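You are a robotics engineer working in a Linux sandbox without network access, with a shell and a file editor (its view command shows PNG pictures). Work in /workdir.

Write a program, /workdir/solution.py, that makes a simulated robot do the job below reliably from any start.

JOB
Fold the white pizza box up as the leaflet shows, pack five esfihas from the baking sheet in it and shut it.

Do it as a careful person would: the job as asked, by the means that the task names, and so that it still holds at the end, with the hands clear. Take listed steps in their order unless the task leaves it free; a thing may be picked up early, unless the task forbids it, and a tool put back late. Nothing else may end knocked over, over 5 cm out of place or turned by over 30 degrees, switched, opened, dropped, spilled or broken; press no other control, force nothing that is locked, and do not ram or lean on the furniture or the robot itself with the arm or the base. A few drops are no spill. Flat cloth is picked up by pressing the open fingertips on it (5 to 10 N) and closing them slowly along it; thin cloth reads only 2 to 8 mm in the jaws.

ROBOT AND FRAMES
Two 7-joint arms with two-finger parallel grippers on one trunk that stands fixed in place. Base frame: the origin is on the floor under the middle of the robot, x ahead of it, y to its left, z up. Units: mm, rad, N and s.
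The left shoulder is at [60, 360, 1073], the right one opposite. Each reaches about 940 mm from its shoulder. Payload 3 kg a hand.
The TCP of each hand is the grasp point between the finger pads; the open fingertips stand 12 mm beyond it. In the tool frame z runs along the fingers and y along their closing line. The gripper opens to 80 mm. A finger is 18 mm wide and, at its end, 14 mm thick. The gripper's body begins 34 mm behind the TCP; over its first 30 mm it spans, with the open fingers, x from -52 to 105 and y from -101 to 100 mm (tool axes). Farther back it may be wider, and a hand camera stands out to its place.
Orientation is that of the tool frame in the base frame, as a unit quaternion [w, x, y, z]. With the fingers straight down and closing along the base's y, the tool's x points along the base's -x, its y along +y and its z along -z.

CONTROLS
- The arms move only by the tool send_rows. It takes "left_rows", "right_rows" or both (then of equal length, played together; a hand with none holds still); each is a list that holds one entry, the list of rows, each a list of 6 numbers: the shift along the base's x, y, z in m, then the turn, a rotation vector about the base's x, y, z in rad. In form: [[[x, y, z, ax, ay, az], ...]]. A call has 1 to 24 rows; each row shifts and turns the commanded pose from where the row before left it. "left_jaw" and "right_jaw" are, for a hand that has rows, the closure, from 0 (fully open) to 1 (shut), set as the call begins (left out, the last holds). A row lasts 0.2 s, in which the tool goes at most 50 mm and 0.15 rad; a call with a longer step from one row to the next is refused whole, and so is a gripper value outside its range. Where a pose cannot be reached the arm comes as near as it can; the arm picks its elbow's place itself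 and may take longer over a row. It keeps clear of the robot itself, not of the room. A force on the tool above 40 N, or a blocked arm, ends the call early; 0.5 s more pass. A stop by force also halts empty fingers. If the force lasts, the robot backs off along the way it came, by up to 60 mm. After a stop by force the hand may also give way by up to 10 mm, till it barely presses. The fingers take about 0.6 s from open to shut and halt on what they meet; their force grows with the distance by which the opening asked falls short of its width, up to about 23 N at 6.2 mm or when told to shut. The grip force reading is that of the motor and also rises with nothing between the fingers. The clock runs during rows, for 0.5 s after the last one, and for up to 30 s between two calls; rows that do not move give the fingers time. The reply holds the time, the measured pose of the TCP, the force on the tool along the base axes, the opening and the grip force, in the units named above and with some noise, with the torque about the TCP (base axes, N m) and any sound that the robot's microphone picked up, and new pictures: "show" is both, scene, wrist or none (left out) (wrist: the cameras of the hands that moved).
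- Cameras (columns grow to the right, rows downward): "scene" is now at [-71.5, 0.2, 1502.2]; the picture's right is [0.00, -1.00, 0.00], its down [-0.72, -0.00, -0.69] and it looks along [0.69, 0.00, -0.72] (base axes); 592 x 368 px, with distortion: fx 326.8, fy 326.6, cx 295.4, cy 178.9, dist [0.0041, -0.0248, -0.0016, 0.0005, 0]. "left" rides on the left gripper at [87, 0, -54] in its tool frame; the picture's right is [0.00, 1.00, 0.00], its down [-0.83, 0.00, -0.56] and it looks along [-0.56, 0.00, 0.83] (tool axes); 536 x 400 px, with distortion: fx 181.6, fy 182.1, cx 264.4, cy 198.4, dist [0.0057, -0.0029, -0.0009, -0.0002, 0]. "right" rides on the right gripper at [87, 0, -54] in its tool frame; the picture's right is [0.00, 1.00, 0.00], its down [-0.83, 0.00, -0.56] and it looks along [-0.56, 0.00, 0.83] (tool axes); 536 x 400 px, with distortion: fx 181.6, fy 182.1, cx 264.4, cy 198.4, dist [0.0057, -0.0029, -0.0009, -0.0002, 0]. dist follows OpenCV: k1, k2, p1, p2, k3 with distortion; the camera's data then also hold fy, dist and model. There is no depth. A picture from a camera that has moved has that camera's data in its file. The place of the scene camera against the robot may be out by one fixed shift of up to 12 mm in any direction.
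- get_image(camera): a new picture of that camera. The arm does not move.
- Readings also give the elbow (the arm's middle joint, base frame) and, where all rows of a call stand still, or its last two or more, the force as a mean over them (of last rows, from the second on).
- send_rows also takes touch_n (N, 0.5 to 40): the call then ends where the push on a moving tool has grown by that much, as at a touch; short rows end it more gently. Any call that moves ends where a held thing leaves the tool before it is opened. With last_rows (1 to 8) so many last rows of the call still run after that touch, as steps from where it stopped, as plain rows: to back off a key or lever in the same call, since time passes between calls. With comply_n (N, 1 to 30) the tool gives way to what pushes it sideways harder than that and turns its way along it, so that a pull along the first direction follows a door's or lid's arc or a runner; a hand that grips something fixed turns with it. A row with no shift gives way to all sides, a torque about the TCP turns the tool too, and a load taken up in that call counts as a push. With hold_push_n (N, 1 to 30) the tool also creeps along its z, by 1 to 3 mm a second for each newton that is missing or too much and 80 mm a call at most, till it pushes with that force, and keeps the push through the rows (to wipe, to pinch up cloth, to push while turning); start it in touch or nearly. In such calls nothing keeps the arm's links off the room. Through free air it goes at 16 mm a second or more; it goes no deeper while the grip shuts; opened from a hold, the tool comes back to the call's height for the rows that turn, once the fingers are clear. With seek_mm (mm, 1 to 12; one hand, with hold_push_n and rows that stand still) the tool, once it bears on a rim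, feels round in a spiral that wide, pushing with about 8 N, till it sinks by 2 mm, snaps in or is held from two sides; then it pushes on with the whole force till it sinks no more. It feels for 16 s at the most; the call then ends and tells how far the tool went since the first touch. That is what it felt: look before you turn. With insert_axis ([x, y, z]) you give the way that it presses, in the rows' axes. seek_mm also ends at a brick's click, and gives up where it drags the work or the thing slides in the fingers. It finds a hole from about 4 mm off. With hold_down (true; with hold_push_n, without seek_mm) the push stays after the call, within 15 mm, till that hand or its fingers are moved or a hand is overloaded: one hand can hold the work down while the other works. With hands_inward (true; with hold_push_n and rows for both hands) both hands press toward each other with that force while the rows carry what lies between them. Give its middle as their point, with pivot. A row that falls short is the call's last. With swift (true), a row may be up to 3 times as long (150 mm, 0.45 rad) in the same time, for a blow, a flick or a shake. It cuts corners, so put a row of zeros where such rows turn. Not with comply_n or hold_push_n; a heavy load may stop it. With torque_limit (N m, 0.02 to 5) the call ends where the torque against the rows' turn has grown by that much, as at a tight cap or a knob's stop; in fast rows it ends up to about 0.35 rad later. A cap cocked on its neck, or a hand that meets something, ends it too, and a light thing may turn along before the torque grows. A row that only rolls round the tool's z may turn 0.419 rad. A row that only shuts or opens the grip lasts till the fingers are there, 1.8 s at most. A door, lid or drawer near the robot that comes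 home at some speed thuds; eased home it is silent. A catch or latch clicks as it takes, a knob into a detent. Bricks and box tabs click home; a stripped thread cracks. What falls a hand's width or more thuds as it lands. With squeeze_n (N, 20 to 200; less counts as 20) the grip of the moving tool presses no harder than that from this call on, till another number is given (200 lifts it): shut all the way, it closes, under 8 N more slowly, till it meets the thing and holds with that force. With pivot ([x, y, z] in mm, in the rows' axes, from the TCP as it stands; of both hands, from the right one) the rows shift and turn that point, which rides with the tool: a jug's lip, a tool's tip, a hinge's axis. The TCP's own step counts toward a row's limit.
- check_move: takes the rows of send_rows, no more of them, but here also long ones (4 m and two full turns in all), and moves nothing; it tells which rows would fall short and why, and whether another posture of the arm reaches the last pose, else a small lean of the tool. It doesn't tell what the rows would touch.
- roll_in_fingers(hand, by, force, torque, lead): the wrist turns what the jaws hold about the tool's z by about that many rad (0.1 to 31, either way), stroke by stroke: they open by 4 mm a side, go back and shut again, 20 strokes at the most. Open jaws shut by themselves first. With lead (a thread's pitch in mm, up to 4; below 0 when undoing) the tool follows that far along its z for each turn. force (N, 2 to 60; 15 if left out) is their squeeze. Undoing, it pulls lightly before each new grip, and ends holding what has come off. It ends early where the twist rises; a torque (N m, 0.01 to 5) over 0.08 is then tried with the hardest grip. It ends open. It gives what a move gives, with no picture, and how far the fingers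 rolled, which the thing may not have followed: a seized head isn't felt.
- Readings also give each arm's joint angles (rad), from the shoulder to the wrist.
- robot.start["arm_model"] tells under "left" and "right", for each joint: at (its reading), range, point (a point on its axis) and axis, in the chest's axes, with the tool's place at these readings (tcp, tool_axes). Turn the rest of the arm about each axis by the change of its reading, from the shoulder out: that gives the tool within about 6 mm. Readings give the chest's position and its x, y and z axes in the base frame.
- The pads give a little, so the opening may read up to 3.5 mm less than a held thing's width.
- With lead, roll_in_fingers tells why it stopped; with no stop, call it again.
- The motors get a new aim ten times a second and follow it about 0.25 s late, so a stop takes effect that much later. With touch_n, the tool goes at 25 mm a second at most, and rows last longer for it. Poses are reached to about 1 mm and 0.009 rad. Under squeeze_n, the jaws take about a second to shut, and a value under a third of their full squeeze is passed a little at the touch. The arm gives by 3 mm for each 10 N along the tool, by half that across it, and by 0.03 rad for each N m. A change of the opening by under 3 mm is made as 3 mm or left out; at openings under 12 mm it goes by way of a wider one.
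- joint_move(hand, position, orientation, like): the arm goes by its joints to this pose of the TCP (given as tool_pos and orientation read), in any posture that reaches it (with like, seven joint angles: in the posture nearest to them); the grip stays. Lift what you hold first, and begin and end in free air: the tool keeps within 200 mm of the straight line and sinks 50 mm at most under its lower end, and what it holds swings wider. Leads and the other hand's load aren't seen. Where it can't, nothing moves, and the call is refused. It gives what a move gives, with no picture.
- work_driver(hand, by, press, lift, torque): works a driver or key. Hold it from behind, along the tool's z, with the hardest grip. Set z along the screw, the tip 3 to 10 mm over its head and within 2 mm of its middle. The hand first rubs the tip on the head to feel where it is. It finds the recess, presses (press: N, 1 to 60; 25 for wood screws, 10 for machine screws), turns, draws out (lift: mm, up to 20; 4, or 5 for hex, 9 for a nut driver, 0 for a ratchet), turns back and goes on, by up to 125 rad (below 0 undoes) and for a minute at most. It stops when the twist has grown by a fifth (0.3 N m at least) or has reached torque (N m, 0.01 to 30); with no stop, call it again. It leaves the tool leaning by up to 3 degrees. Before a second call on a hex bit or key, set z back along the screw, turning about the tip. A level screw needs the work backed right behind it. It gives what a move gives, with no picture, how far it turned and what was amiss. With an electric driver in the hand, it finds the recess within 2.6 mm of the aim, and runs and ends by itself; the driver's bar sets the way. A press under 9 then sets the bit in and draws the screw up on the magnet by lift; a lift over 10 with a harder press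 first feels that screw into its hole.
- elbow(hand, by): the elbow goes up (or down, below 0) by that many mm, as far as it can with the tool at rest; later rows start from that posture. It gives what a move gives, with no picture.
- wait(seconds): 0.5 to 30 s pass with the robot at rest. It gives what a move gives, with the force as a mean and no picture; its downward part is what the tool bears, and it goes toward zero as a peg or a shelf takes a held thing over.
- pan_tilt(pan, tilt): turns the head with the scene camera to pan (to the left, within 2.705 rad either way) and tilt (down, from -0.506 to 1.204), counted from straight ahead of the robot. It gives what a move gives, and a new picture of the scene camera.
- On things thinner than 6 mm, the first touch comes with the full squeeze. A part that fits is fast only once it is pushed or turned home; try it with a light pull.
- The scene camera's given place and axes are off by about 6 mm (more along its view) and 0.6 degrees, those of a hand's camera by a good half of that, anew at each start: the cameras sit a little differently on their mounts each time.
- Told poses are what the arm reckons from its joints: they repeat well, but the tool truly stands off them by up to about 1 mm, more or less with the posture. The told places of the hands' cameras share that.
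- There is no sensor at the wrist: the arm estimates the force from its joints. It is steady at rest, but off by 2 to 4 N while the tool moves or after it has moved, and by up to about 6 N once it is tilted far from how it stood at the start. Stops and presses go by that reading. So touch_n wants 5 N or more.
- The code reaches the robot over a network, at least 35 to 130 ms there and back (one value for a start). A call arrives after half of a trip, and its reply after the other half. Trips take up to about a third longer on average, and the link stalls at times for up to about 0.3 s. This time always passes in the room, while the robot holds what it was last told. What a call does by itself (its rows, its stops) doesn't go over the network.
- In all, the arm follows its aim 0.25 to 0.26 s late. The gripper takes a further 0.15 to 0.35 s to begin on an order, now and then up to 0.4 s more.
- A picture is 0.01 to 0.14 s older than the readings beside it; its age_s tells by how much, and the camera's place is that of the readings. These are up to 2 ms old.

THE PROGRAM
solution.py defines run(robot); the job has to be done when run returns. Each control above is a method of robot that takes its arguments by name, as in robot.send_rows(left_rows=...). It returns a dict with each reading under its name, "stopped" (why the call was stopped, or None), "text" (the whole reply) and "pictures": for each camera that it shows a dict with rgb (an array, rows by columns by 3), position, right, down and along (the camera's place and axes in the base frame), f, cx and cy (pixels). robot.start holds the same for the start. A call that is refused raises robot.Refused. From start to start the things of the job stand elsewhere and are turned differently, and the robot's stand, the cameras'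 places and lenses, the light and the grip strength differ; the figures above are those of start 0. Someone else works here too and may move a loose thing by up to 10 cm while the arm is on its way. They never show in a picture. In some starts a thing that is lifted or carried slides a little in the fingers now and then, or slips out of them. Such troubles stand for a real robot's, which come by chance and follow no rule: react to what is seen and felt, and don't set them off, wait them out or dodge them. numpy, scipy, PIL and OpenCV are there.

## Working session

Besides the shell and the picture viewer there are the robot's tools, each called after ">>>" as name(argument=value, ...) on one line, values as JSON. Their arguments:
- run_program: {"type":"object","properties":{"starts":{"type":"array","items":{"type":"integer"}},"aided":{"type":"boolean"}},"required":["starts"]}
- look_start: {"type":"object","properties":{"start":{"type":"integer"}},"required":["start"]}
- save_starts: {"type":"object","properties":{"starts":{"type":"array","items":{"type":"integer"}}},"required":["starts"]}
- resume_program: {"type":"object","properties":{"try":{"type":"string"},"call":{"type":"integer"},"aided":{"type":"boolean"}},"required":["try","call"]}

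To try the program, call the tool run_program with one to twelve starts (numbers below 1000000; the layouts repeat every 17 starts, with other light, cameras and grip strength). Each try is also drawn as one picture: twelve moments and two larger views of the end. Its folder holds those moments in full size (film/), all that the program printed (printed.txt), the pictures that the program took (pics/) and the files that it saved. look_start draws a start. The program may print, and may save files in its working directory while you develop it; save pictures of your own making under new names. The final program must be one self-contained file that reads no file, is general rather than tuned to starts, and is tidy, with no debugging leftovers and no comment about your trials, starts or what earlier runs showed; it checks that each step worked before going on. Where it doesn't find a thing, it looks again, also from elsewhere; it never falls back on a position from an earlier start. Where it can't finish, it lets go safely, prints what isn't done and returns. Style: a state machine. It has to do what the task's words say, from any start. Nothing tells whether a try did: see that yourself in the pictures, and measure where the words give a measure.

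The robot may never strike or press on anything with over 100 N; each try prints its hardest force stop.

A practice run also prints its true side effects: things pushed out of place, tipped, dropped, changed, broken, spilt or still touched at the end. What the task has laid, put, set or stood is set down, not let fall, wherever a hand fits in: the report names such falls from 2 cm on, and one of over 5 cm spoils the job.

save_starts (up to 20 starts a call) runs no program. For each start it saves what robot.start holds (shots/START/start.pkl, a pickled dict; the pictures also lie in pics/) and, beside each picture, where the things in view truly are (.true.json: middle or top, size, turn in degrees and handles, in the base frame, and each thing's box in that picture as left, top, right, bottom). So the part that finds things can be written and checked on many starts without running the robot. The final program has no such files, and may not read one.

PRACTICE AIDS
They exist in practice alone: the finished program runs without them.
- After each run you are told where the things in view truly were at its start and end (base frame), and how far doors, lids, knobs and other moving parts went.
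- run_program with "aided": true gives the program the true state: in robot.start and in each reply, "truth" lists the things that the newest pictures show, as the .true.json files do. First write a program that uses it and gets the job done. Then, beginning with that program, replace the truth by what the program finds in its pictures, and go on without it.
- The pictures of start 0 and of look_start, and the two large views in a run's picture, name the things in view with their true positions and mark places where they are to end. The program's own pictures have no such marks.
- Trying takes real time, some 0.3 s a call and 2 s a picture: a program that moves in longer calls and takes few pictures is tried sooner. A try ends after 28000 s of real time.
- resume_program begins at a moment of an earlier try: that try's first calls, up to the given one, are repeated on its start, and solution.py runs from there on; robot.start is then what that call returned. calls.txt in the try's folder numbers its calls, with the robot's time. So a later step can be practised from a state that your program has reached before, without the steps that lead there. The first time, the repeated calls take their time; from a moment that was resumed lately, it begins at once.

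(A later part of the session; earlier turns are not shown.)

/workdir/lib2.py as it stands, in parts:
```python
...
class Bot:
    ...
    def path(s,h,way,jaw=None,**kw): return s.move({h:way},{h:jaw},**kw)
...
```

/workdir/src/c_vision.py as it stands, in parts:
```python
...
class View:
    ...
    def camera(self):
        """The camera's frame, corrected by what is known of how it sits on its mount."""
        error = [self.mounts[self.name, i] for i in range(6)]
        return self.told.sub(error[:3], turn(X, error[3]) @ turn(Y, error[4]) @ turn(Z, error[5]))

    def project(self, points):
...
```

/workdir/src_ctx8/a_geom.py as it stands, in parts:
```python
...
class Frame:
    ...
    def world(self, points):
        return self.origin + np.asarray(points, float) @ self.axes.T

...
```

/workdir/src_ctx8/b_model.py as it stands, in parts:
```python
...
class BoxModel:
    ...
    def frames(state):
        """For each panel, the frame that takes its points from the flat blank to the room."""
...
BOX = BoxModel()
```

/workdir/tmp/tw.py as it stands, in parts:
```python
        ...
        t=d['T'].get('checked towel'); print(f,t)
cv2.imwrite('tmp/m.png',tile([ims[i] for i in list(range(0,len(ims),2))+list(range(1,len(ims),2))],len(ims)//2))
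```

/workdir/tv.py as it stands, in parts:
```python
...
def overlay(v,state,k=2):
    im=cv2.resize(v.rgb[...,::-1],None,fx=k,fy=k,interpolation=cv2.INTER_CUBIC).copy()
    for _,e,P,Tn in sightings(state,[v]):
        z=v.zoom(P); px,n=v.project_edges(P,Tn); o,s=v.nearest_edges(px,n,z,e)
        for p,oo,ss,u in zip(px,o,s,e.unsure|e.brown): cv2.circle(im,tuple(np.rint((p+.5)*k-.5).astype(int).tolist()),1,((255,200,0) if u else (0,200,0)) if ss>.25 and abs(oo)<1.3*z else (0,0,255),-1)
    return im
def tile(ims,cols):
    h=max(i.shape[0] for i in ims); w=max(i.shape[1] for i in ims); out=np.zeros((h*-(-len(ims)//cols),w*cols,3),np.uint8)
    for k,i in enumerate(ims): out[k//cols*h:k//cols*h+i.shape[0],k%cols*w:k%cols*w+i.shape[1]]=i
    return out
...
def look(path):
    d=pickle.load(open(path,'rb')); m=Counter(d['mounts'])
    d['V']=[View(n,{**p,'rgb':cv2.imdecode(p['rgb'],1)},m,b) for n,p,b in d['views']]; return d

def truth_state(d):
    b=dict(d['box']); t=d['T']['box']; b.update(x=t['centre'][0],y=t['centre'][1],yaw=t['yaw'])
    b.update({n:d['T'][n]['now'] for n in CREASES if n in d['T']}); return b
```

```bash
cd /workdir; for r in runs/075_*; do echo $r $(grep -E "^STATE" $r/log.txt | sed -E 's/STATE ([a-z_]+) at call ([0-9]+) t=([0-9]+).*clock (.*)/\1:\3@\4/' | awk 'NR==1||NR%7==0{printf "%s ",$0} END{print $0}'); ls -l --time-style=full-iso $r/log.txt $r/film.png | awk '{printf "%s ",$7} END{print ""}' | cut -c1-60; done; nproc
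```

```text
runs/075_start102 survey:0@17:07 near_side:105@21:52 roll_over:299@32:01 pack:597@47:59 shut_lid:748@53:19 shut_lid:748@53:19
00:00:00.000000000 04:54:37.782386474 
runs/075_start103 survey:0@18:21 tidy_towel:226@34:57 near_side:367@42:18 roll_over:580@05:41 flap:773@22:10
00:00:00.000000000 05:23:33.566653431 
runs/075_start105 survey:0@17:58 tidy_towel:191@25:53 regroup:305@30:07 near_ears:354@32:23
00:00:00.000000000 04:33:15.622810830 
runs/075_start106 survey:0@17:08 near_side:106@22:04 back_wall:287@32:22 iron_wings:487@43:01 iron_wings:530@44:54
00:00:00.000000000 04:46:05.974770653 
runs/075_start107 survey:0@18:00 near_side:98@22:08 regroup:300@31:20 near_ears:302@31:40
00:00:00.000000000 04:32:37.710812807 
runs/075_start109 survey:0@17:59 far_ears:131@24:04 lock_tabs:303@32:41 iron_wings:515@43:28 shut_lid:712@51:23 shut_lid:747@53:02
00:00:00.000000000 04:54:21.160131820 
runs/075_start110 survey:0@17:08 tidy_towel:182@25:21 far_ears:305@30:39 flap:560@44:28 pack:784@54:24 shut_lid:840@56:33
00:00:00.000000000 04:57:51.004603547 
runs/075_start115 survey:0@17:05 far_ears:131@23:47 flap:388@38:21 pack:609@47:57 shut_lid:611@48:09
00:00:00.000000000 04:49:21.918636996 
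2
```

```bash
cd /workdir; for r in runs/075_*; do echo "== $r"; grep -B1 -E "^CRUTCH" $r/log.txt | grep -E "^LOOK" | cut -c1-170; done
```

```text
== runs/075_start102
LOOK 116 err [ 0.8  0.4  0.1 -0.2] agr 0.82 n1 4s NS 77/76 NFE 89/87 NBE 97/86 
LOOK 216 err [ 2.2  5.9  0.1 -0.4] agr 0.61 n1 3s BW 30/26? LID 10/9? FL 68/56 
== runs/075_start103
LOOK 62 err [ 6.3 -1.5 -1.5 -0.4] agr 0.51 n2 3s 
LOOK 98 err [-11.9 -25.9  -1.5   0.2] agr 0.45 n3 3s 
LOOK 284 err [ 0.9  6.8 -1.3 -0.4] agr 0.57 n1 2s FBE 109/0? BW 6/9 LID 42/35? 
LOOK 298 err [3.1 6.9 0.7 0.8] agr 0.49 n1 4s FBE 109/0? BW -0/8 LID 46/36? FWg 40/54? NW 55/56? 
LOOK 311 err [ 0.8 -0.3  0.7  0. ] agr 0.34 n3 9s FBE 109/0? BW 1/11 LID 109/37 FWg 40/54 FL 0/36 BW=11
== runs/075_start105
LOOK 7 err [-2.3 -8.1 -0.7 -0.2] agr 0.52 n2 5s 
LOOK 38 err [-0.7 -7.8 -0.7 -0.1] agr 0.62 n2 4s 
== runs/075_start106
LOOK 24 err [-5.5 -2.7 -0.8 -0.6] agr 0.49 n3 6s 
LOOK 196 err [ 0.5  6.4  0.2 -0.6] agr 0.56 n1 2s BW 27/28? LID 15/9? FWg 49/56? NW 108/56? FL 66/56 
LOOK 215 err [-0.7  6.3  0.2 -0.8] agr 0.58 n1 3s BW 31/28? LID 8/9? FWg 47/56? NW 43/56? FL 70/56 
LOOK 234 err [-0.3  6.   0.2 -0.7] agr 0.57 n1 3s BW 29/28? LID 10/9? FWg 47/56? NW 41/56? FL 70/56 
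== runs/075_start107
== runs/075_start109
LOOK 119 err [ 0.4  1.9 -0.7 -0.1] agr 0.48 n3 18s FS 57/59? FW 108/52 WT 0/55 IW 0/25 
LOOK 240 err [ 0.7  5.   0.3 -0.9] agr 0.59 n1 4s BW 28/26? LID 12/9? NW 124/56? FL 69/56 
LOOK 366 err [-0.5 -0.3  0.3  0.8] agr 0.49 n3 14s FBE 83/107? BW 76/75? LID 5/40 NW 124/29 FL 65/58 
== runs/075_start110
LOOK 241 err [ 1.3  3.8 -1.1 -0.3] agr 0.52 n1 3s BW 29/26? LID 13/10? FL 85/56 
LOOK 395 err [-0.9  6.3 -0.1  0.5] agr 0.57 n2 7s LID 86/92? 
== runs/075_start115
LOOK 57 err [ 0.2  2.5  0.5 -0.3] agr 0.79 n1 4s FS 53/53 FFE 86/86 FBE 112/85 
LOOK 84 err [-0.6  1.   0.5 -0.3] agr 0.77 n1 3s NS 76/75 NFE 79/79 NBE 4/86 
LOOK 184 err [-0.6  6.   0.5 -1. ] agr 0.52 n1 2s BW 28/26? LID 13/9? FWg 51/57? NW 124/56? FL 68/56 
```

```bash
cd /workdir; cat t4.py; cat > tmp/o.py <<'EOF'
import sys; sys.path.insert(0,'/workdir')
from tv import *
ims=[]
for f in sys.argv[1:]:
    d=look('runs/%s.pkl'%f.replace(':','/look_'))
    for v in d['V'][:1]:
        ims+=[overlay(v,d['box']),overlay(v,truth_state(d))]
cv2.imwrite('tmp/m.png',tile(ims,2))
EOF
python3 tmp/o.py 075_start102:216
```

```text
from tv import *
from multiprocessing import Pool
def one(f):
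    d=look(f)
    if d['tag']=='cal' or 'box' not in d['T']: return
    V=[v for v in d['V'] if v.name!='scene']; T=truth_state(d); pr=d['prior']; locked=d['extra'].get('locked',[])
    if ONLY and not any(pr[n]>3 for n in CREASES): return
    doubts={**{n:6 for n in CREASES if pr[n]>3 and n not in locked},**d['extra'].get('doubts',PLACE)}
    b=search_box(pr,V,16,5,doubts)
    for n in d['tag']: b=scan_crease(b,V,n,np.arange(0,125,4))
    if d['tag']: b=fit_box(b,V,{**dict.fromkeys(d['tag'],6),**doubts},2.5)
    return ' '.join([f[9:].replace('/look','').replace('.pkl',''),str(vec(b['x']-T['x'],b['y']-T['y'],b['yaw']-T['yaw'])),'agr %.2f'%agreement(b,V),*['%s %.0f/%.0f'%(''.join(w[0] for w in n.split()),b[n],T[n]) for n in CREASES if n in d['tag'] or abs(b[n]-T[n])>8]])
ONLY=True
for r in Pool(2).map(one,sys.argv[1:],1):
    if r: print(r)
```

View /workdir/tmp/m.png

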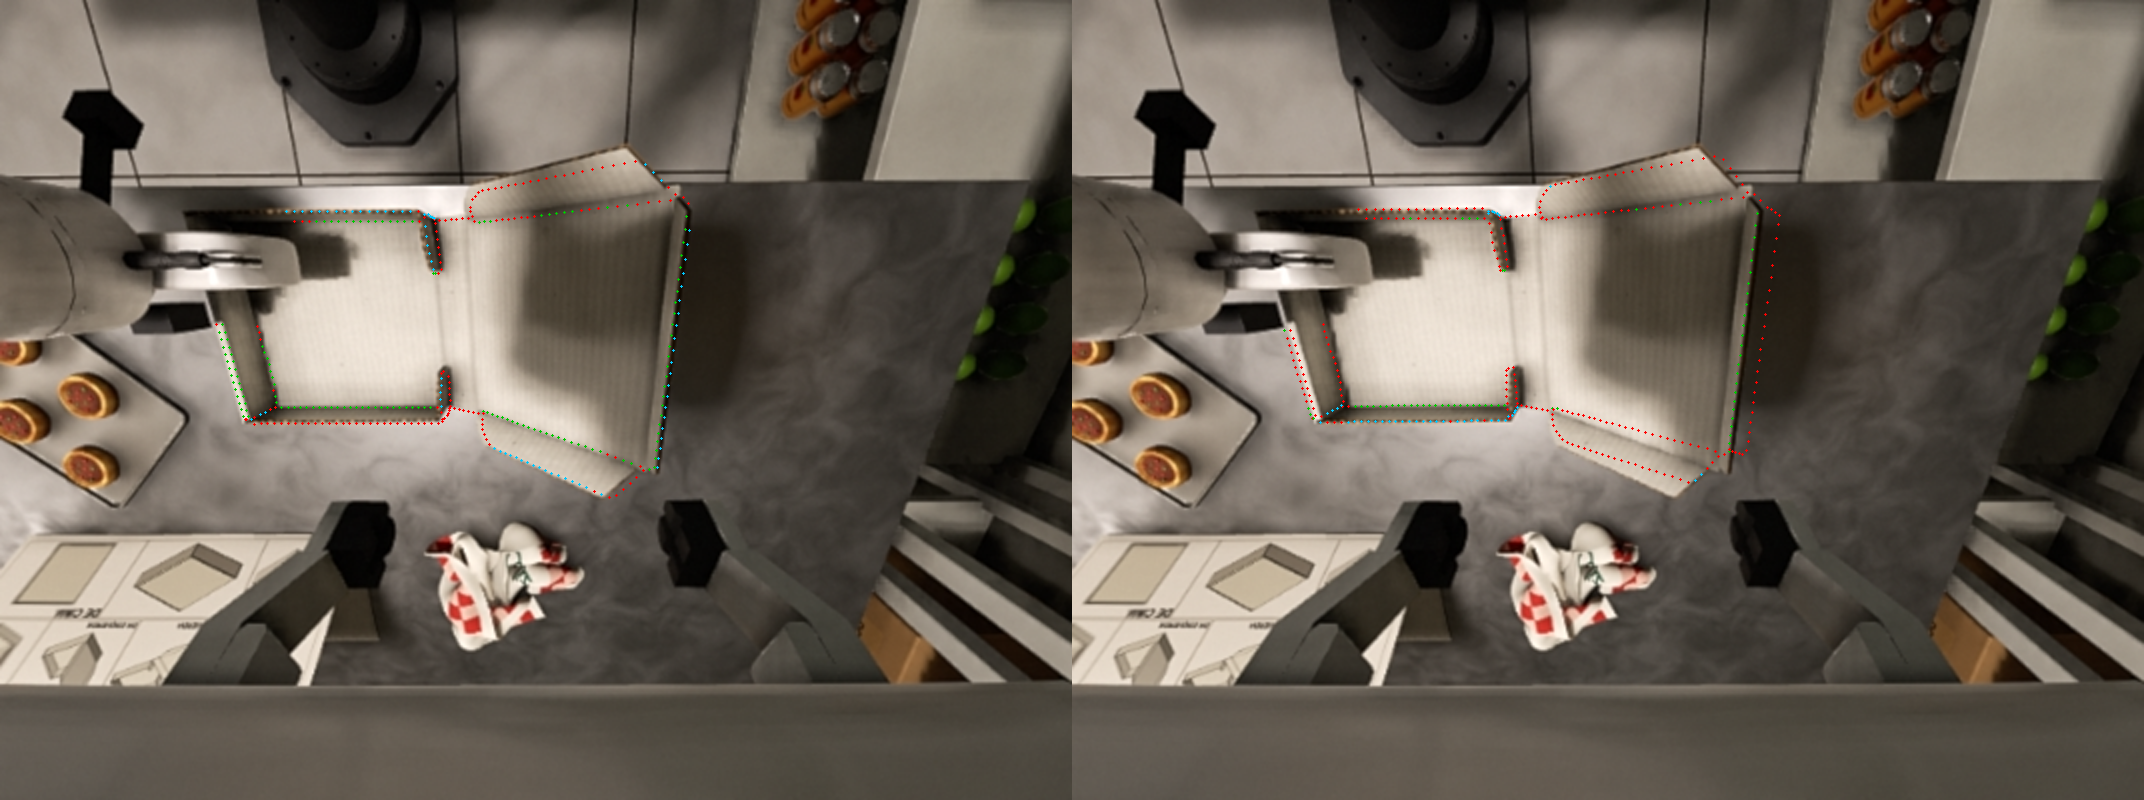

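```bash
cd /workdir; for r in 102 115; do echo == $r; grep -E "^(LOOK|STATE|MOUNTS)" runs/075_start$r/log.txt | sed -E 's/^STATE ([a-z_]+).*/-\1/' | cut -c1-130 | sed -n '/-front_wall/,/-pack/p;/MOUNTS/p'; done; sed -n '/STATE flap/,/STATE iron/p' runs/075_start102/log.txt | cut -c1-170
```

```text
== 102
MOUNTS [ 1.1  2.3  2.4 -0.4  0.7 -0.1] [ 2.3 -1.7 -4.3 -0.3 -0.2  0.3] [ 0.1 -5.2  1.7  0.2 -0.   0.1]
MOUNTS [ 1.1  2.3  2.4 -0.4  0.7 -0.1] [ 2.3 -1.7 -4.3 -0.3 -0.2  0.3] [ 0.1 -5.2  1.7  0.2 -0.   0.1]
-front_wall
LOOK 128 err [0.6 1.2 0.1 0.1] agr 0.78 n1 3s FW 34/34 
-roll_over
-lock_tabs
LOOK 150 err [1.6 1.1 0.1 0. ] agr 0.65 n1 1s FW 92/89 
-back_wall
LOOK 162 err [ 2.9  2.7 -0.9  0.3] agr 0.62 n1 2s BW -0/-0 LID -0/-0? 
LOOK 174 err [1.2 2.4 0.1 0.1] agr 0.63 n1 1s BW 34/91? LID 8/9? 
-wings
LOOK 180 err [1.5 2.4 0.1 0.2] agr 0.66 n1 2s BW 33/32? LID 7/9? 
LOOK 194 err [-0.4  4.   0.1 -1. ] agr 0.66 n1 2s FBE 82/90? BW 27/30? LID 12/9? 
LOOK 208 err [1.8 3.3 0.1 0.2] agr 0.61 n1 3s BW 22/26? LID 13/8? FWg 57/56? NW 55/56? 
-flap
LOOK 216 err [ 2.2  5.9  0.1 -0.4] agr 0.61 n1 3s BW 30/26? LID 10/9? FL 68/56 
-iron_wings
LOOK 229 err [1.3 3.9 0.1 0.3] agr 0.55 n1 3s BW 2/26? FWg 92/92 FL 48/56? 
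LOOK 242 err [ 1.1  3.9  0.1 -0.4] agr 0.61 n1 3s BW 0/26? NW 86/92? FL 48/56? 
LOOK 254 err [3.2 3.3 0.1 0.2] agr 0.66 n1 3s BW 30/91? LID 11/9? 
-pack
== 115
MOUNTS [-5.2 -0.8 12.   0.6  0.3 -0.2] [-2.7  1.3  1.8 -0.4 -0.2 -0.2] [ 4.8 -2.  -2.2 -0.2  0.5 -0. ]
-front_wall
LOOK 96 err [-0.9  0.8  0.5  0.1] agr 0.74 n1 3s FW 38/39? 
-roll_over
-lock_tabs
LOOK 118 err [-0.3 -2.7  0.5 -0.9] agr 0.53 n1 2s FW 93/89 
-back_wall
LOOK 130 err [-0.8  2.5  0.5 -0. ] agr 0.58 n1 3s BW 2/-0 LID -3/-0? 
LOOK 142 err [-0.4  2.5  0.5 -0.2] agr 0.56 n1 2s FBE 81/90? BW 34/91? LID 9/9? 
-wings
LOOK 148 err [-0.   2.3  0.5 -0.1] agr 0.58 n1 3s FBE 80/90? BW 33/32? LID 8/9? 
LOOK 162 err [ 0.2  3.4  0.5 -0.1] agr 0.61 n1 2s FBE 81/90? BW 28/31? LID 12/9? 
LOOK 176 err [-0.5  2.5  0.5 -0.1] agr 0.59 n1 3s FBE 81/90? BW 23/26? LID 12/9? FWg 56/57? NW 124/56? 
-flap
LOOK 184 err [-0.6  6.   0.5 -1. ] agr 0.52 n1 2s BW 28/26? LID 13/9? FWg 51/57? NW 124/56? FL 68/56 
-iron_wings
LOOK 197 err [0.6 3.7 0.5 0.2] agr 0.49 n1 2s BW 1/-1? FWg 92/91 NW 124/56? 
LOOK 209 err [-1.6  3.8  0.5 -0.5] agr 0.49 n1 4s FBE 82/90? BW 32/91? LID 8/9? NW 124/56? 
-pack
STATE flap at call 208 t=462 table 739.8 edge [460.   -0.1] sheet [ 662.5 -142.5  134.2] clock 40:47
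  209 flap:1509 L[  0 370 174] F[-1 -1  0] g79.6/0 | box 584 201 741 y0 t0  
  210 flap:1510 L[  0 310 135] F[-2  3  0] g79.6/0 |   
  211 close_on:1005 L[  0 309 135] F[-3  2 -1] g2.5/37 | FL=-0  
  212 flap:1512 L[  0 252 187] F[ 0  0 -1] g2.3/37 | LID=13 FL=63  
  213 let_go:1030 L[  0 252 188] F[ 1 -1 -2] g40.2/0 | LID=9 FL=56  
  214 let_go:1031 L[  0 228 248] F[-1 -1  0] g40.2/0 |   
  215 hover:957 L[ 20 190 299] F[0 1 0] g80.0/0 |   
LOOK 216 err [ 2.2  5.9  0.1 -0.4] agr 0.61 n1 3s BW 30/26? LID 10/9? FL 68/56 
CRUTCH pose
CRUTCH flap
STATE iron_wings at call 216 t=483 table 739.8 edge [460.   -0.1] sheet [ 662.5 -142.5  134.2] clock 42:07
```

```bash
cd /workdir; cat > tmp/o.py <<'EOF'
import sys; sys.path.insert(0,'/workdir')
from tv import *
ims=[]
for f in sys.argv[1:]:
    d=look('runs/%s.pkl'%f.replace(':','/look_')); v=d['V'][0]; T=truth_state(d)
    print(d['T']['box'], {k:round(d['box'][k],1) for k in ('x','y','z','yaw')}, v.camera().origin)
    c=v.project(BOX.frames(T)['base'].world((0,0,20))); k=6
    im=overlay(v,T,k); x,y=(c*k).astype(int); ims.append(im[max(y-400,0):y+400,max(x-450,0):x+550])
cv2.imwrite('tmp/m.png',tile(ims,2))
EOF
python3 tmp/o.py 075_start102:216 075_start115:197
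```

```text
{'name': 'white pizza box', 'centre': [584.0, 202.0, 741.0], 'size': [193.0, 203.0, 3.0], 'yaw': 0.0, 'tilt': 0, 'foot_top_z': [740.0, 743.0]} {'x': np.float64(586.2), 'y': np.float64(207.9), 'z': np.float64(739.8), 'yaw': np.float64(-0.4)} [ 535.1  396.6 1127.7]
{'name': 'white pizza box', 'centre': [568.0, 203.0, 741.0], 'size': [193.0, 203.0, 3.0], 'yaw': 0.0, 'tilt': 0, 'foot_top_z': [740.0, 743.0]} {'x': np.float64(568.6), 'y': np.float64(206.7), 'z': np.float64(740.2), 'yaw': np.float64(0.2)} [503.9 420.2 994.5]
```

View /workdir/tmp/m.png

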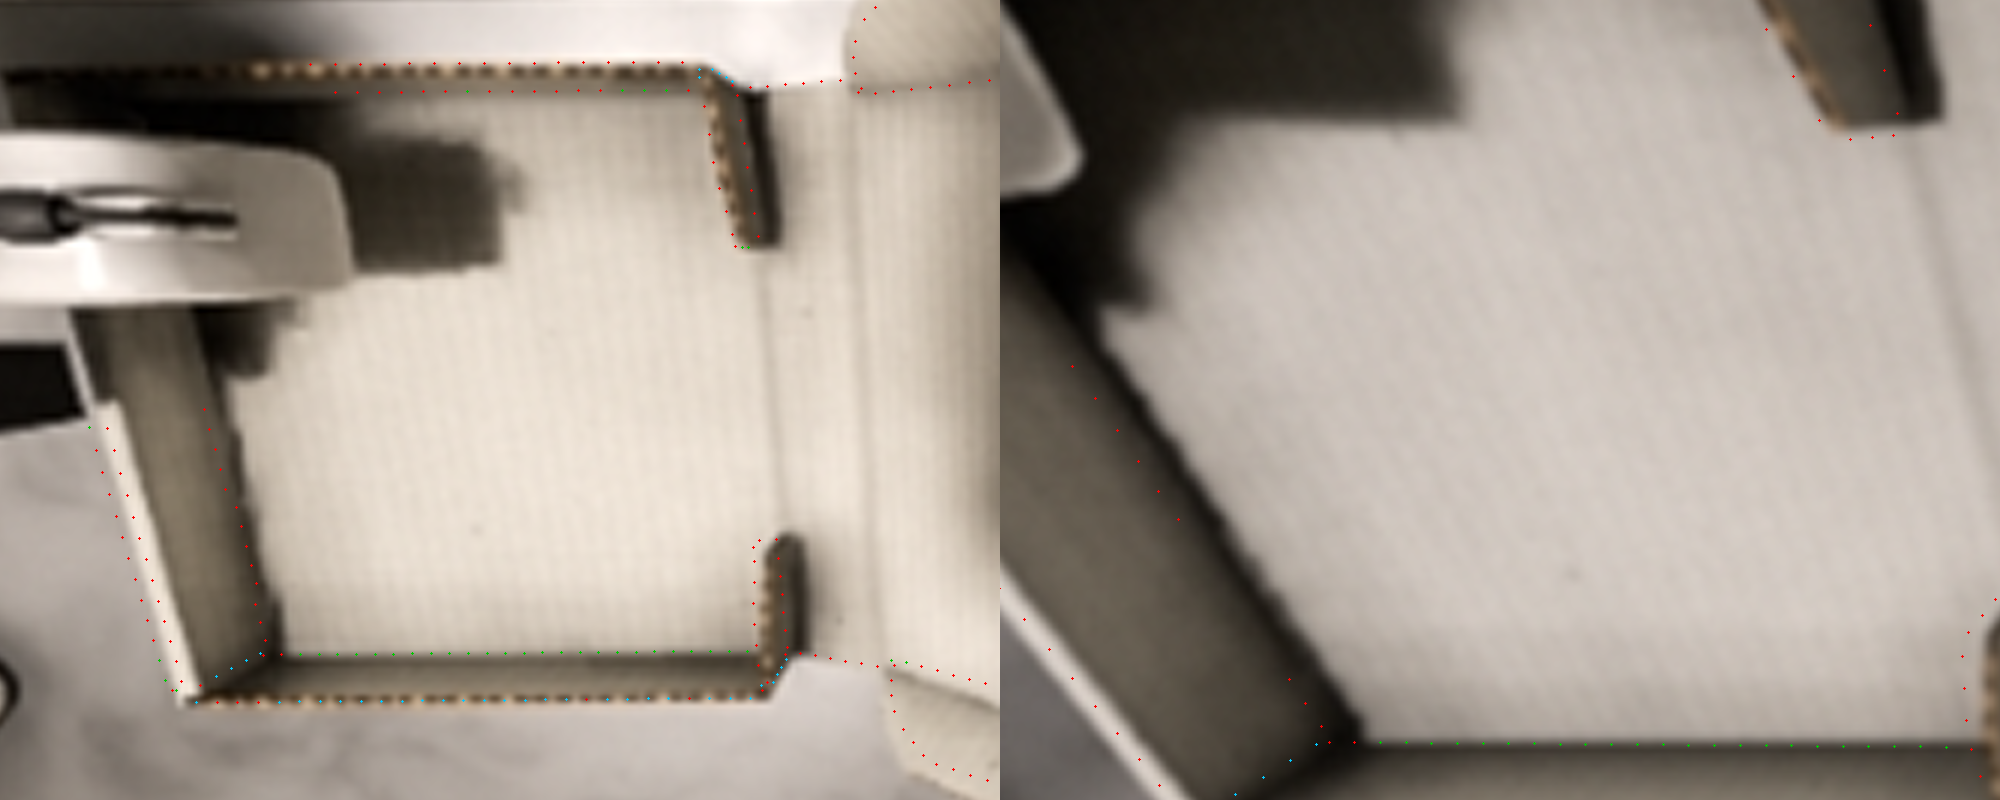

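```bash
cd /workdir; echo 110; sed -n '1,/^  17 /p' runs/075_start110/log.txt | cut -c1-150 | tail -12; sed -n '/^  30 /,/STATE tidy/p' runs/075_start110/log.txt | grep -v "^STATE" | cut -c1-150 | head -14; echo 107; sed -n '/STATE far_side/,/STATE near_ears/p' runs/075_start107/log.txt | cut -c1-210 | grep -vE "fold_ear|take_side" | head -40
```

```text
110
  5 overhang:1134 L[-45 197 118] F[-3  1  4] g0.0/20 R[-50 -22 118] F[-1  1  0] g0.0/19 |   
LOOK 7 err [ 0.   0.6 -0.7  0.2] agr 0.72 n2 4s 
  8 overhang:1139 L[-45 198  43] F[-1  1  2] g0.0/20 R[-50 -23  44] F[1 1 0] g0.0/19 |   
  9 overhang:1142 R[-50 -23  23] F[-1  2 -1] g0.0/18 |  stopped in row 8 (right hand): the force on the tool changed by as much as was asked; the comm
  10 overhang:1146 L[-45 197  23] F[-1  1  8] g0.0/20 R[-50 -23  23] F[-1  0  3] g0.0/19 |   
  11 overhang:1146 L[-45 197  23] F[-1  1  7] g0.0/21 R[-50 -23  22] F[3 4 3] g0.0/19 |   
  12 overhang:1146 L[-45 197  23] F[0 1 7] g0.0/21 R[-49 -22  21] F[-2 -2 11] g0.0/19 |   
  13 overhang:1146 L[-45 197  22] F[-1  0  9] g0.0/20 R[-50 -23  22] F[3 2 4] g0.0/19 |   
  14 overhang:1146 L[-44 197  22] F[-2  0  9] g0.0/20 R[-50 -23  22] F[2 3 4] g0.0/19 |   
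  15 overhang:1155 L[-56 197  23] F[3 0 7] g0.0/21 R[-58 -23  22] F[4 1 4] g0.0/19 | box 700 203 742 y-5 t0  
  16 overhang:1155 L[-68 196  23] F[2 1 6] g0.0/20 R[-68 -24  22] F[3 2 6] g0.0/19 | box 690 204 742 y-4 t0  
  17 overhang:1155 L[-80 195  22] F[0 0 6] g0.0/20 R[-78 -25  22] F[3 1 5] g0.0/19 | box 681 204 742 y-4 t0  
  30 overhang:1155 L[-227  183   22] F[ 0 -1  8] g0.0/20 R[-195  -35   22] F[5 1 5] g0.0/19 | box 561 209 742 y1 t0  
SETBACK overhang the right hand fell short of its aim JL [-0.4  0.5  0.1  2.4  0.9  0.8 -1.1] JR [0.3 1.  0.6 1.8 0.5 0.  0.1]
  31 back_off:1044 L[-231  221   72] F[ 0 -4  1] g0.0/20 |   
  32 back_off:1044 R[-195  -73   71] F[ 0  2 -2] g0.0/18 |   
  33 regroup:1087 L[-129  251  298] F[ 0 -1  1] g80.1/0 R[ -91 -172  218] F[ 0  1 -2] g80.1/0 |   
LOOK 36 err [-2.   0.  -0.7 -0.2] agr 0.84 n3 9s 
  37 overhang:1134 L[-45 197 118] F[-1  2  0] g0.0/21 R[-51 -23 118] F[1 1 0] g0.0/18 |   
LOOK 39 err [-0.5  2.1 -0.7  0.2] agr 0.86 n2 5s 
  40 overhang:1139 L[-45 197  43] F[-2  1  1] g0.0/20 R[-50 -23  43] F[ 0  2 -2] g0.0/18 |   
  41 overhang:1142 R[-50 -22  23] F[-1  1  0] g0.0/19 |  stopped in row 7 (right hand): the force on the tool changed by as much as was asked; the com
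  42 overhang:1146 L[-45 197  23] F[-1 -3  6] g0.0/20 R[-49 -22  23] F[-1  2  3] g0.0/18 |   
  43 overhang:1155 L[-51 205  23] F[ 1 -2  5] g0.0/20 R[-58 -16  22] F[ 1 -1  1] g0.0/18 | box 553 214 742 y0 t0  
  44 overhang:1155 L[-58 211  22] F[ 0 -1  6] g0.0/20 R[-67 -10  22] F[2 0 4] g0.0/18 | box 545 219 742 y0 t0  
  45 overhang:1156 L[-58 210 118] F[-2  2  2] g0.0/20 R[-67  -9 118] F[1 0 0] g0.0/18 |   
107
STATE far_side at call 44 t=122 table 739.9 edge [457.8   0.2] sheet [ 631.8 -112.5  139.5] clock 23:01
  45 far_side:1227 L[143  57 208] F[ 2 -1  1] g79.9/0 |   
  46 far_side:1229 R[-123  -64   89] F[-1  1  0] g2.9/21 J5=-2.1,0.5 | NS=28 BW=-3 box 550 230 815 y24 t3  
LOOK 47 err [-0.3  0.6 -1.5  0.3] agr 0.90 n1 1s 
  48 far_side:1237 L[145   1 107] F[3 1 0] g79.9/0 |   
  49 far_side:1238 L[106   0  76] F[3 0 0] g79.9/0 |   
  50 close_on:1005 L[104   0  76] F[-1  0  2] g3.6/21 | FS=36 box 552 230 816 y24 t2  
  51 far_side:1243 L[106  -1  22] F[-18   4  23] g2.9/21 R[-106   -1   15] F[ 9  1 -2] g2.9/20 J5=-2.1,0.4 | NS=40 FS=46 box 556 230 751 y24 t4  
  52 far_side:1243 L[93 -2 19] F[ 1 -1  0] g2.9/21 R[-112    0   13] F[ 0 -2 -2] g2.9/21 J5=-2.1,0.4 | FS=104 box 550 227 747 y24 t3 stopped in row 11 (left hand): the arm was blocked (arm near the other arm); 
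SETBACK far_side stopped in row 11 (left hand): the arm was blocked (arm near the other arm); the commanded pose is now the measured one JL [ 0.4  0.6 -0.2  2.2 -0.5  0.1 -0.5] JR [ 1.3  0.8 -0.3  1.8 -2.1  0.4
  53 let_go:1030 L[94  1 18] F[ 3 -3  0] g39.6/0 | BW=-1 FS=69 box 549 228 745 y24 t1  
  54 let_go:1031 L[74  1 80] F[ 4 -2  0] g40.0/1 | NS=57 box 545 227 774 y24 t19  
  55 back_off:1039 R[-107    2   17] F[-3  0 -2] g2.9/21 | NS=71  
  56 let_go:1030 R[-107    1   17] F[-1  0 -2] g40.0/1 | NS=56 FS=56 box 538 221 773 y24 t21  
  57 let_go:1031 R[-147    1   68] F[ 2  1 -1] g39.6/0 | NS=53 FS=53 box 535 218 742 y22 t0  
STATE regroup at call 57 t=147 table 739.9 edge [457.8   0.2] sheet [ 631.8 -112.5  139.5] clock 24:19
  58 regroup:1087 L[ 89 246 299] F[3 0 0] g79.6/0 R[ -84 -141  218] F[1 2 0] g79.6/0 |   
LOOK 60 err [-0.7  2.2 -0.8  0.5] agr 0.66 n2 9s FS 54/53 NS 52/53 
STATE far_ears at call 60 t=152 table 739.9 edge [457.8   0.2] sheet [ 631.8 -112.5  139.5] clock 24:42
  64 close_on:1005 R[-93   1  23] F[4 3 6] g7.6/21 | NS=70 box 547 224 742 y23 t0  
  65 turn_to_work:1258 R[-46 -13  24] F[-5  0 11] g2.5/21 | NS=77 box 571 261 742 y45 t0  
  66 hover:957 L[ 89 -29 159] F[ 0 -1  0] g79.6/0 |   
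LOOK 67 err [-0.1  2.9 -0.8  0.4] agr 0.60 n1 2s FS 53/53 
  76 hover:957 L[ 90 -30 160] F[1 0 1] g79.9/0 |   
LOOK 77 err [ 0.4  1.9 -0.8  0.5] agr 0.72 n1 3s FS 49/49 FFE 85/85 FBE 89/84 
STATE near_ears at call 77 t=198 table 739.9 edge [457.8   0.2] sheet [ 631.8 -112.5  139.5] clock 26:47
```

```bash
cd /workdir; echo 107; sed -n '/STATE near_ears/,$p' runs/075_start107/log.txt | cut -c1-190 | head -44; echo 105; tail -12 runs/075_start105/log.txt | cut -c1-190
```

```text
107
STATE near_ears at call 77 t=198 table 739.9 edge [457.8   0.2] sheet [ 631.8 -112.5  139.5] clock 26:47
  78 take_side:998 L[113  54  91] F[0 0 0] g51.8/0 |   
  79 take_side:999 L[112  55  11] F[-1 -2  1] g51.8/0 |   
  80 take_side:1000 L[97 55  5] F[ 1 -2 -1] g51.8/0 |   
  81 close_on:1005 L[96 55  6] F[-1 -3  1] g2.9/21 | FS=89  
  82 press:1014 L[96 55  6] F[-2 -2  8] g2.9/21 |   
  83 press:1015 L[96 55  6] F[-5  1 20] g2.9/21 |   
  84 let_go:1030 R[-104    1   24] F[2 0 0] g39.6/0 | NS=53  
  85 let_go:1031 R[-120    0   82] F[ 1  1 -1] g39.6/0 |   
  86 hover:957 R[-65 -50 151] F[ 1  1 -1] g79.6/0 | box 573 262 742 y45 t0  
LOOK 87 err [-1.3  0.3 -0.8  0.4] agr 0.66 n1 2s NS 53/53 
  88 near_ears:1306 R[-146  -35   23] F[1 1 0] g0.0/15 |   
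  89 near_ears:1309 R[-81 -34  24] F[-3 -1  4] g0.0/16 | NS=134 box 578 263 741 y47 t0  
  90 near_ears:1315 R[-80 -33  23] F[-4 -1  8] g0.0/16 | NS=136  
  91 near_ears:1315 R[-79 -34  23] F[-4  1 11] g0.0/16 | NS=138 NBE=-3 NFE=-3  
  92 near_ears:1315 R[-78 -33  22] F[-4  0 14] g0.0/16 | NS=139 NBE=-6 NFE=-6  
  93 near_ears:1316 R[-123  -34   81] F[ 1  2 -2] g0.0/16 | NS=75 NBE=-1 NFE=-1  
  94 fold_ear:1277 R[-127  132   69] F[ 2 -1  0] g0.0/16 |   
  95 fold_ear:1278 R[-126  131   19] F[0 0 0] g0.0/16 |   
  96 fold_ear:1279 R[-84  68  25] F[2 2 1] g0.0/16 | NS=70 NBE=170  
  97 fold_ear:1280 R[-90  81  81] F[ 1  1 -1] g0.0/16 | NS=68 NBE=87  
  98 fold_ear:1277 R[-126 -131   70] F[0 1 0] g0.0/16 |   
  99 fold_ear:1278 R[-126 -132   20] F[ 1  2 -1] g0.0/16 |   
  100 fold_ear:1279 R[-87 -78  27] F[-10 -15   6] g0.0/15 | NS=92 NFE=94 box 558 277 741 y37 t0  
  101 fold_ear:1280 R[-91 -81  81] F[ 0 -1 -1] g0.0/15 | NS=72 NFE=55 box 561 271 742 y38 t0  
  102 near_ears:1321 R[-131  -35   80] F[ 1  0 -1] g0.0/15 | NS=75 box 564 270 742 y39 t0  
  103 hover:957 R[-65 -50 151] F[ 2  1 -1] g79.9/0 |   
LOOK 104 err [-1.7 -0.4 -0.8  0.8] agr 0.65 n1 4s NS 78/75 NFE 57/55 NBE 87/86 
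SETBACK near_ears the near front ear stands at 57 degrees JL [-0.3  0.6  0.3  2.2 -0.4  0.4 -0.5] JR [ 0.8  0.7  0.   1.6 -0.   0.7  0.1]
  105 let_go:1030 R[-57 -68 151] F[ 2  1 -1] g79.9/0 |   
  106 let_go:1031 R[-67 -69 215] F[ 0  2 -1] g79.9/0 |   
  107 let_go:1029 L[95 54  5] F[ 4 -2  5] g2.9/22 | box 573 264 741 y46 t0  
  108 let_go:1030 L[95 55  5] F[ 2 -2  0] g40.0/0 | FS=53  
  109 let_go:1031 L[94 55 68] F[ 1 -1  1] g40.0/0 | box 572 262 742 y45 t0  
STATE regroup at call 109 t=260 table 739.9 edge [457.8   0.2] sheet [ 631.8 -112.5  139.5] clock 29:43
  110 regroup:1087 L[151 214 298] F[1 0 0] g79.9/0 R[-119 -115  218] F[2 2 1] g79.9/0 |   
LOOK 112 err [ 0.4  0.6 -0.8  0.4] agr 0.56 n2 12s FS 54/53? NS 72/75 NFE 61/55 NBE 84/86 
STATE near_ears at call 112 t=264 table 739.9 edge [457.8   0.2] sheet [ 631.8 -112.5  139.5] clock 30:03
  113 take_side:998 L[112  54  91] F[ 1 -1  1] g51.8/0 |   
  114 take_side:999 L[112  55  12] F[ 0 -2 -1] g51.8/0 |   
  115 take_side:1000 L[97 56  5] F[2 0 2] g51.8/0 |   
  116 close_on:1005 L[97 55  5] F[2 0 2] g2.9/21 | FS=90 box 574 262 742 y46 t0  
  117 press:1014 L[97 55  5] F[0 1 8] g2.9/22 |   
  118 press:1015 L[97 55  5] F[-3  4 20] g2.9/21 |   
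105
LOOK 125 err [0.3 0.7 0.1 0.3] agr 0.69 n1 3s FS 40/40 FFE 83/83 FBE 88/82 
STATE near_ears at call 125 t=354 table 739.8 edge [409.5   0. ] sheet [606.  -24.  106.5] clock 32:23
  126 take_side:998 L[112  56  90] F[ 0 -1  0] g52.1/0 |   
  127 take_side:999 L[112  54  13] F[0 0 1] g52.1/0 |   
  128 take_side:1000 L[97 55  5] F[0 1 0] g52.1/1 |   
  129 close_on:1005 L[97 54  7] F[ 0 -2  4] g2.5/32 | FS=89  
  130 press:1014 L[96 54  7] F[-1  2 10] g2.5/32 |   
  131 press:1015 L[97 54  7] F[-5  3 21] g2.8/32 |   
  132 let_go:1030 R[-103   -1   25] F[ 1 -1 -2] g40.3/0 | NS=53 box 542 299 741 y45 t0  
  133 let_go:1031 R[-103   -1   25] F[ 1 -2 -2] g40.3/0 |   
SETBACK near_ears the right hand fell short of its aim JL [-0.   0.5 -0.1  2.3  0.1  0.3 -1. ] JR [ 0.9  0.8  0.   1.7 -0.1  0.4 -1.3]
END 133 
```

```bash
cd /workdir; ls runs/075_start105 | head -20 | tr '\n' ' '; tail -4 runs/075_start105/calls.txt | cut -c1-600; sed -n '/STATE far_side at call 9/,/STATE near_ears/p' runs/075_start105/log.txt | cut -c1-170 | grep -v fold_ear | tail -22; cat ik.py
```

```text
calls.txt film film.png log.txt look_007.pkl look_035.pkl look_038.pkl look_050.pkl look_054.pkl look_058.pkl look_059.pkl look_066.pkl look_069.pkl look_077.pkl look_089.pkl look_096.pkl look_108.pkl look_115.pkl look_125.pkl pics 130 366.0 s send_rows
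131 367.8 s send_rows
132 369.9 s send_rows
133 370.7 s send_rows
import pickle,numpy as np
from lib2 import *
from scipy.optimize import least_squares
S=pickle.load(open('shots/13/start.pkl','rb')); M=S['arm_model']
def chain(h):
    m=M[h]; J=[dict(at=a,range=r,point=p,axis=x) for a,r,p,x in zip(m['at'],m['range'],m['point'],m['axis'])]
    return m,J
def fk(h,q):
    m,J=chain(h); R=np.eye(3); t=np.zeros(3); pts=[]
    for j,qi in zip(J,q):
        p=np.array(j['point']); pts.append(R@p+t)
        Rj=rv(np.array(j['axis'])*(qi-j['at'])); t=t+R@(p-Rj@p); R=R@Rj
    c=np.array(S['chest position'])
    return R@np.array(m['tcp'])+t+c, R@np.array(m['tool_axes']).T, np.array(pts)+c
def ik(h,p,R,q0=None):
    m,J=chain(h); lo=np.array([j['range'][0] for j in J])+0.05; hi=np.array([j['range'][1] for j in J])-0.05
    q0=np.array([j['at'] for j in J]) if q0 is None else q0
    def f(q):
        pp,RR,_=fk(h,q); return np.r_[pp-p,200*vr(RR@R.T),0.3*(q-q0)]
    r=least_squares(f,np.clip(q0,lo+1e-3,hi-1e-3),bounds=(lo,hi),max_nfev=60)
    return np.linalg.norm(r.fun[:6]),r.x
if __name__=='__main__':
    print(M['left'].keys() if isinstance(M['left'],dict) else M['left'])
    m,J=chain('left'); print([j['range'] for j in J]); print(fk('left',[j['at'] for j in J])[:2])
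```

```bash
cd /workdir; sed -n '/STATE lock_tabs/,/STATE back_wall/p' runs/075_start109/log.txt | cut -c1-165 | grep -vE "take_side|press:|let_go" | head -64
```

```text
STATE lock_tabs at call 106 t=242 table 740.0 edge [459.1   0.1] sheet [699.1 -96.  174. ] clock 30:04
  107 lock_tabs:1400 R[-56 -84  36] F[-2  0  4] g38.9/0 | WT=89  
  108 lock_tabs:1400 R[-55 -85  27] F[1 0 6] g36.0/0 | NS=90 WT=98 NFE=91 IW=26  
  109 lock_tabs:1400 R[-55 -87  14] F[-1  0  6] g31.2/3 | IW=47  
  110 lock_tabs:1400 R[-55 -89  12] F[1 0 0] g28.3/3 | IW=54 stopped in row 1 (right hand): the held thing left the tool; the commanded pose is now the measured one 
SETBACK lock_tabs stopped in row 1 (right hand): the held thing left the tool; the commanded pose is now the measured one JL [-0.3  0.6  0.2  2.2 -0.3  0.4 -0.6] JR 
STATE regroup at call 115 t=253 table 740.0 edge [459.1   0.1] sheet [699.1 -96.  174. ] clock 30:37
  116 regroup:1087 L[168 202 297] F[0 0 1] g79.7/0 R[-126 -106  218] F[-1  0  0] g79.9/0 |   
LOOK 119 err [ 0.4  1.9 -0.7 -0.1] agr 0.48 n3 18s FS 57/59? FW 108/52 WT 0/55 IW 0/25 
CRUTCH front wall
CRUTCH wall top
CRUTCH inner wall
STATE roll_over at call 119 t=256 table 740.0 edge [459.1   0.1] sheet [699.1 -96.  174. ] clock 31:07
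  123 close_on:1005 L[96 55  7] F[ 0 -1  2] g2.6/34 | FS=90  
  126 roll_over:1375 R[ -97 -201   93] F[ 1  1 -2] g45.1/0 |   
  127 roll_over:1376 R[ -98 -110   50] F[ 2  1 -3] g45.1/0 |   
  128 roll_over:1378 R[ -82 -106   49] F[-2  0 -2] g45.1/1 | NS=92 WT=59 NFE=88  
  129 roll_over:1380 R[-82 -94  49] F[-1  0 -3] g45.1/1 | FW=62 FFE=88  
  130 roll_over:1380 R[-82 -85  48] F[-1  0  0] g45.1/0 | FW=64 WT=65 IW=27  
  131 roll_over:1380 R[-81 -77  44] F[0 0 0] g45.1/1 | FW=69 WT=68  
  132 roll_over:1380 R[-80 -70  41] F[-1  0  1] g45.1/1 | FW=74 WT=72 IW=30  
  133 roll_over:1380 R[-79 -65  35] F[-1  1  2] g45.1/0 | FW=76 WT=80 IW=32  
  134 roll_over:1383 R[-58 -88  40] F[0 1 2] g45.1/0 | NS=87 FW=82 WT=73 NFE=96 IW=34  
STATE lock_tabs at call 134 t=303 table 740.0 edge [459.1   0.1] sheet [699.1 -96.  174. ] clock 32:41
  135 lock_tabs:1400 R[-56 -84  35] F[0 0 2] g39.1/1 | FW=90 NFE=100 FFE=90  
  136 lock_tabs:1400 R[-56 -86  24] F[1 0 4] g36.5/0 | NS=89 WT=88 NFE=94 IW=39  
  137 lock_tabs:1400 R[-56 -89  14] F[-1 -3  4] g32.4/3 | WT=96 IW=47 FFE=92  
  138 lock_tabs:1400 R[-56 -91  11] F[1 0 0] g28.6/4 | NFE=92 IW=55 stopped in row 1 (right hand): the held thing left the tool; the commanded pose is now the measur
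SETBACK lock_tabs stopped in row 1 (right hand): the held thing left the tool; the commanded pose is now the measured one JL [-0.3  0.6  0.2  2.2 -0.3  0.4 -0.6] JR 
STATE regroup at call 143 t=314 table 740.0 edge [459.1   0.1] sheet [699.1 -96.  174. ] clock 33:15
  144 regroup:1087 L[ 91 105 299] F[ 0 -1  2] g79.7/0 R[-203 -203  219] F[ 0  0 -1] g79.7/0 |   
LOOK 146 err [-0.7  0.8  0.3  0.1] agr 0.59 n2 8s FS 52/59 FW 46/52 WT 59/56 IW 35/28 
STATE roll_over at call 146 t=317 table 740.0 edge [459.1   0.1] sheet [699.1 -96.  174. ] clock 33:30
  150 close_on:1005 L[97 55  6] F[0 1 1] g2.6/34 | FS=90  
  153 roll_over:1375 R[ -95 -202   93] F[0 3 0] g44.6/0 |   
  154 roll_over:1376 R[-100 -111   49] F[ 1  3 -2] g44.6/0 |   
  155 roll_over:1378 R[ -83 -106   49] F[-1  1 -3] g44.9/0 | NS=90 NFE=87  
  156 roll_over:1380 R[-83 -94  49] F[ 0  1 -2] g44.6/1 | FW=60 WT=59 FFE=88  
  157 roll_over:1380 R[-83 -86  47] F[-2  3 -1] g44.9/1 | WT=65 IW=29  
  158 roll_over:1380 R[-82 -79  44] F[-1  1  0] g44.9/1 | FW=67 WT=69  
  159 roll_over:1380 R[-81 -71  40] F[ 0  1 -2] g44.6/1 | FW=70 WT=73 IW=33  
  160 roll_over:1380 R[-80 -67  35] F[-1 -1  1] g44.6/0 | FW=72 WT=81 IW=36  
  161 roll_over:1383 R[-58 -89  40] F[0 0 3] g44.6/0 | NS=88 FW=79 WT=75 NFE=95  
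STATE lock_tabs at call 161 t=354 table 740.0 edge [459.1   0.1] sheet [699.1 -96.  174. ] clock 34:51
  162 lock_tabs:1400 R[-56 -85  34] F[-2 -2  4] g38.9/1 | FW=88 NFE=98 IW=38 FFE=89  
  163 lock_tabs:1400 R[-56 -87  22] F[ 1 -1  3] g36.2/1 | WT=90 NFE=92 IW=41  
  164 lock_tabs:1400 R[-57 -88  11] F[1 1 4] g33.1/1 | NS=90 WT=97 IW=50  
  165 lock_tabs:1400 R[-57 -90   8] F[1 0 3] g28.3/17 | FW=90 IW=58  
  166 lock_tabs:1400 R[-57 -90  12] F[ 1 -1 -1] g30.0/3 | FW=88 WT=92 NFE=90 IW=62 box 575 269 743 y43 t1  
  167 lock_tabs:1401 R[-57 -96  12] F[-3 -6 -1] g10.1/33 | FW=91 WT=70 IW=110 box 574 271 742 y42 t0  
  168 lock_tabs:1403 R[-56 -98  14] F[ 2  3 -2] g9.6/34 | NS=88 WT=68 IW=112 box 576 269 743 y43 t1  
  169 lock_tabs:1405 R[ -56 -100   13] F[ 0 -4 -1] g10.8/34 | WT=80 IW=101 heard: click, click  
  170 lock_tabs:1408 R[-57 -98  11] F[ 3  2 -3] g9.1/32 |   
  173 hover:957 R[-63 -59 148] F[ 0  1 -1] g79.9/0 |   
LOOK 174 err [1.1 2.4 0.3 0.1] agr 0.58 n1 2s FW 92/89 
STATE back_wall at call 174 t=373 table 740.0 edge [459.1   0.1] sheet [699.1 -96.  174. ] clock 35:56
```

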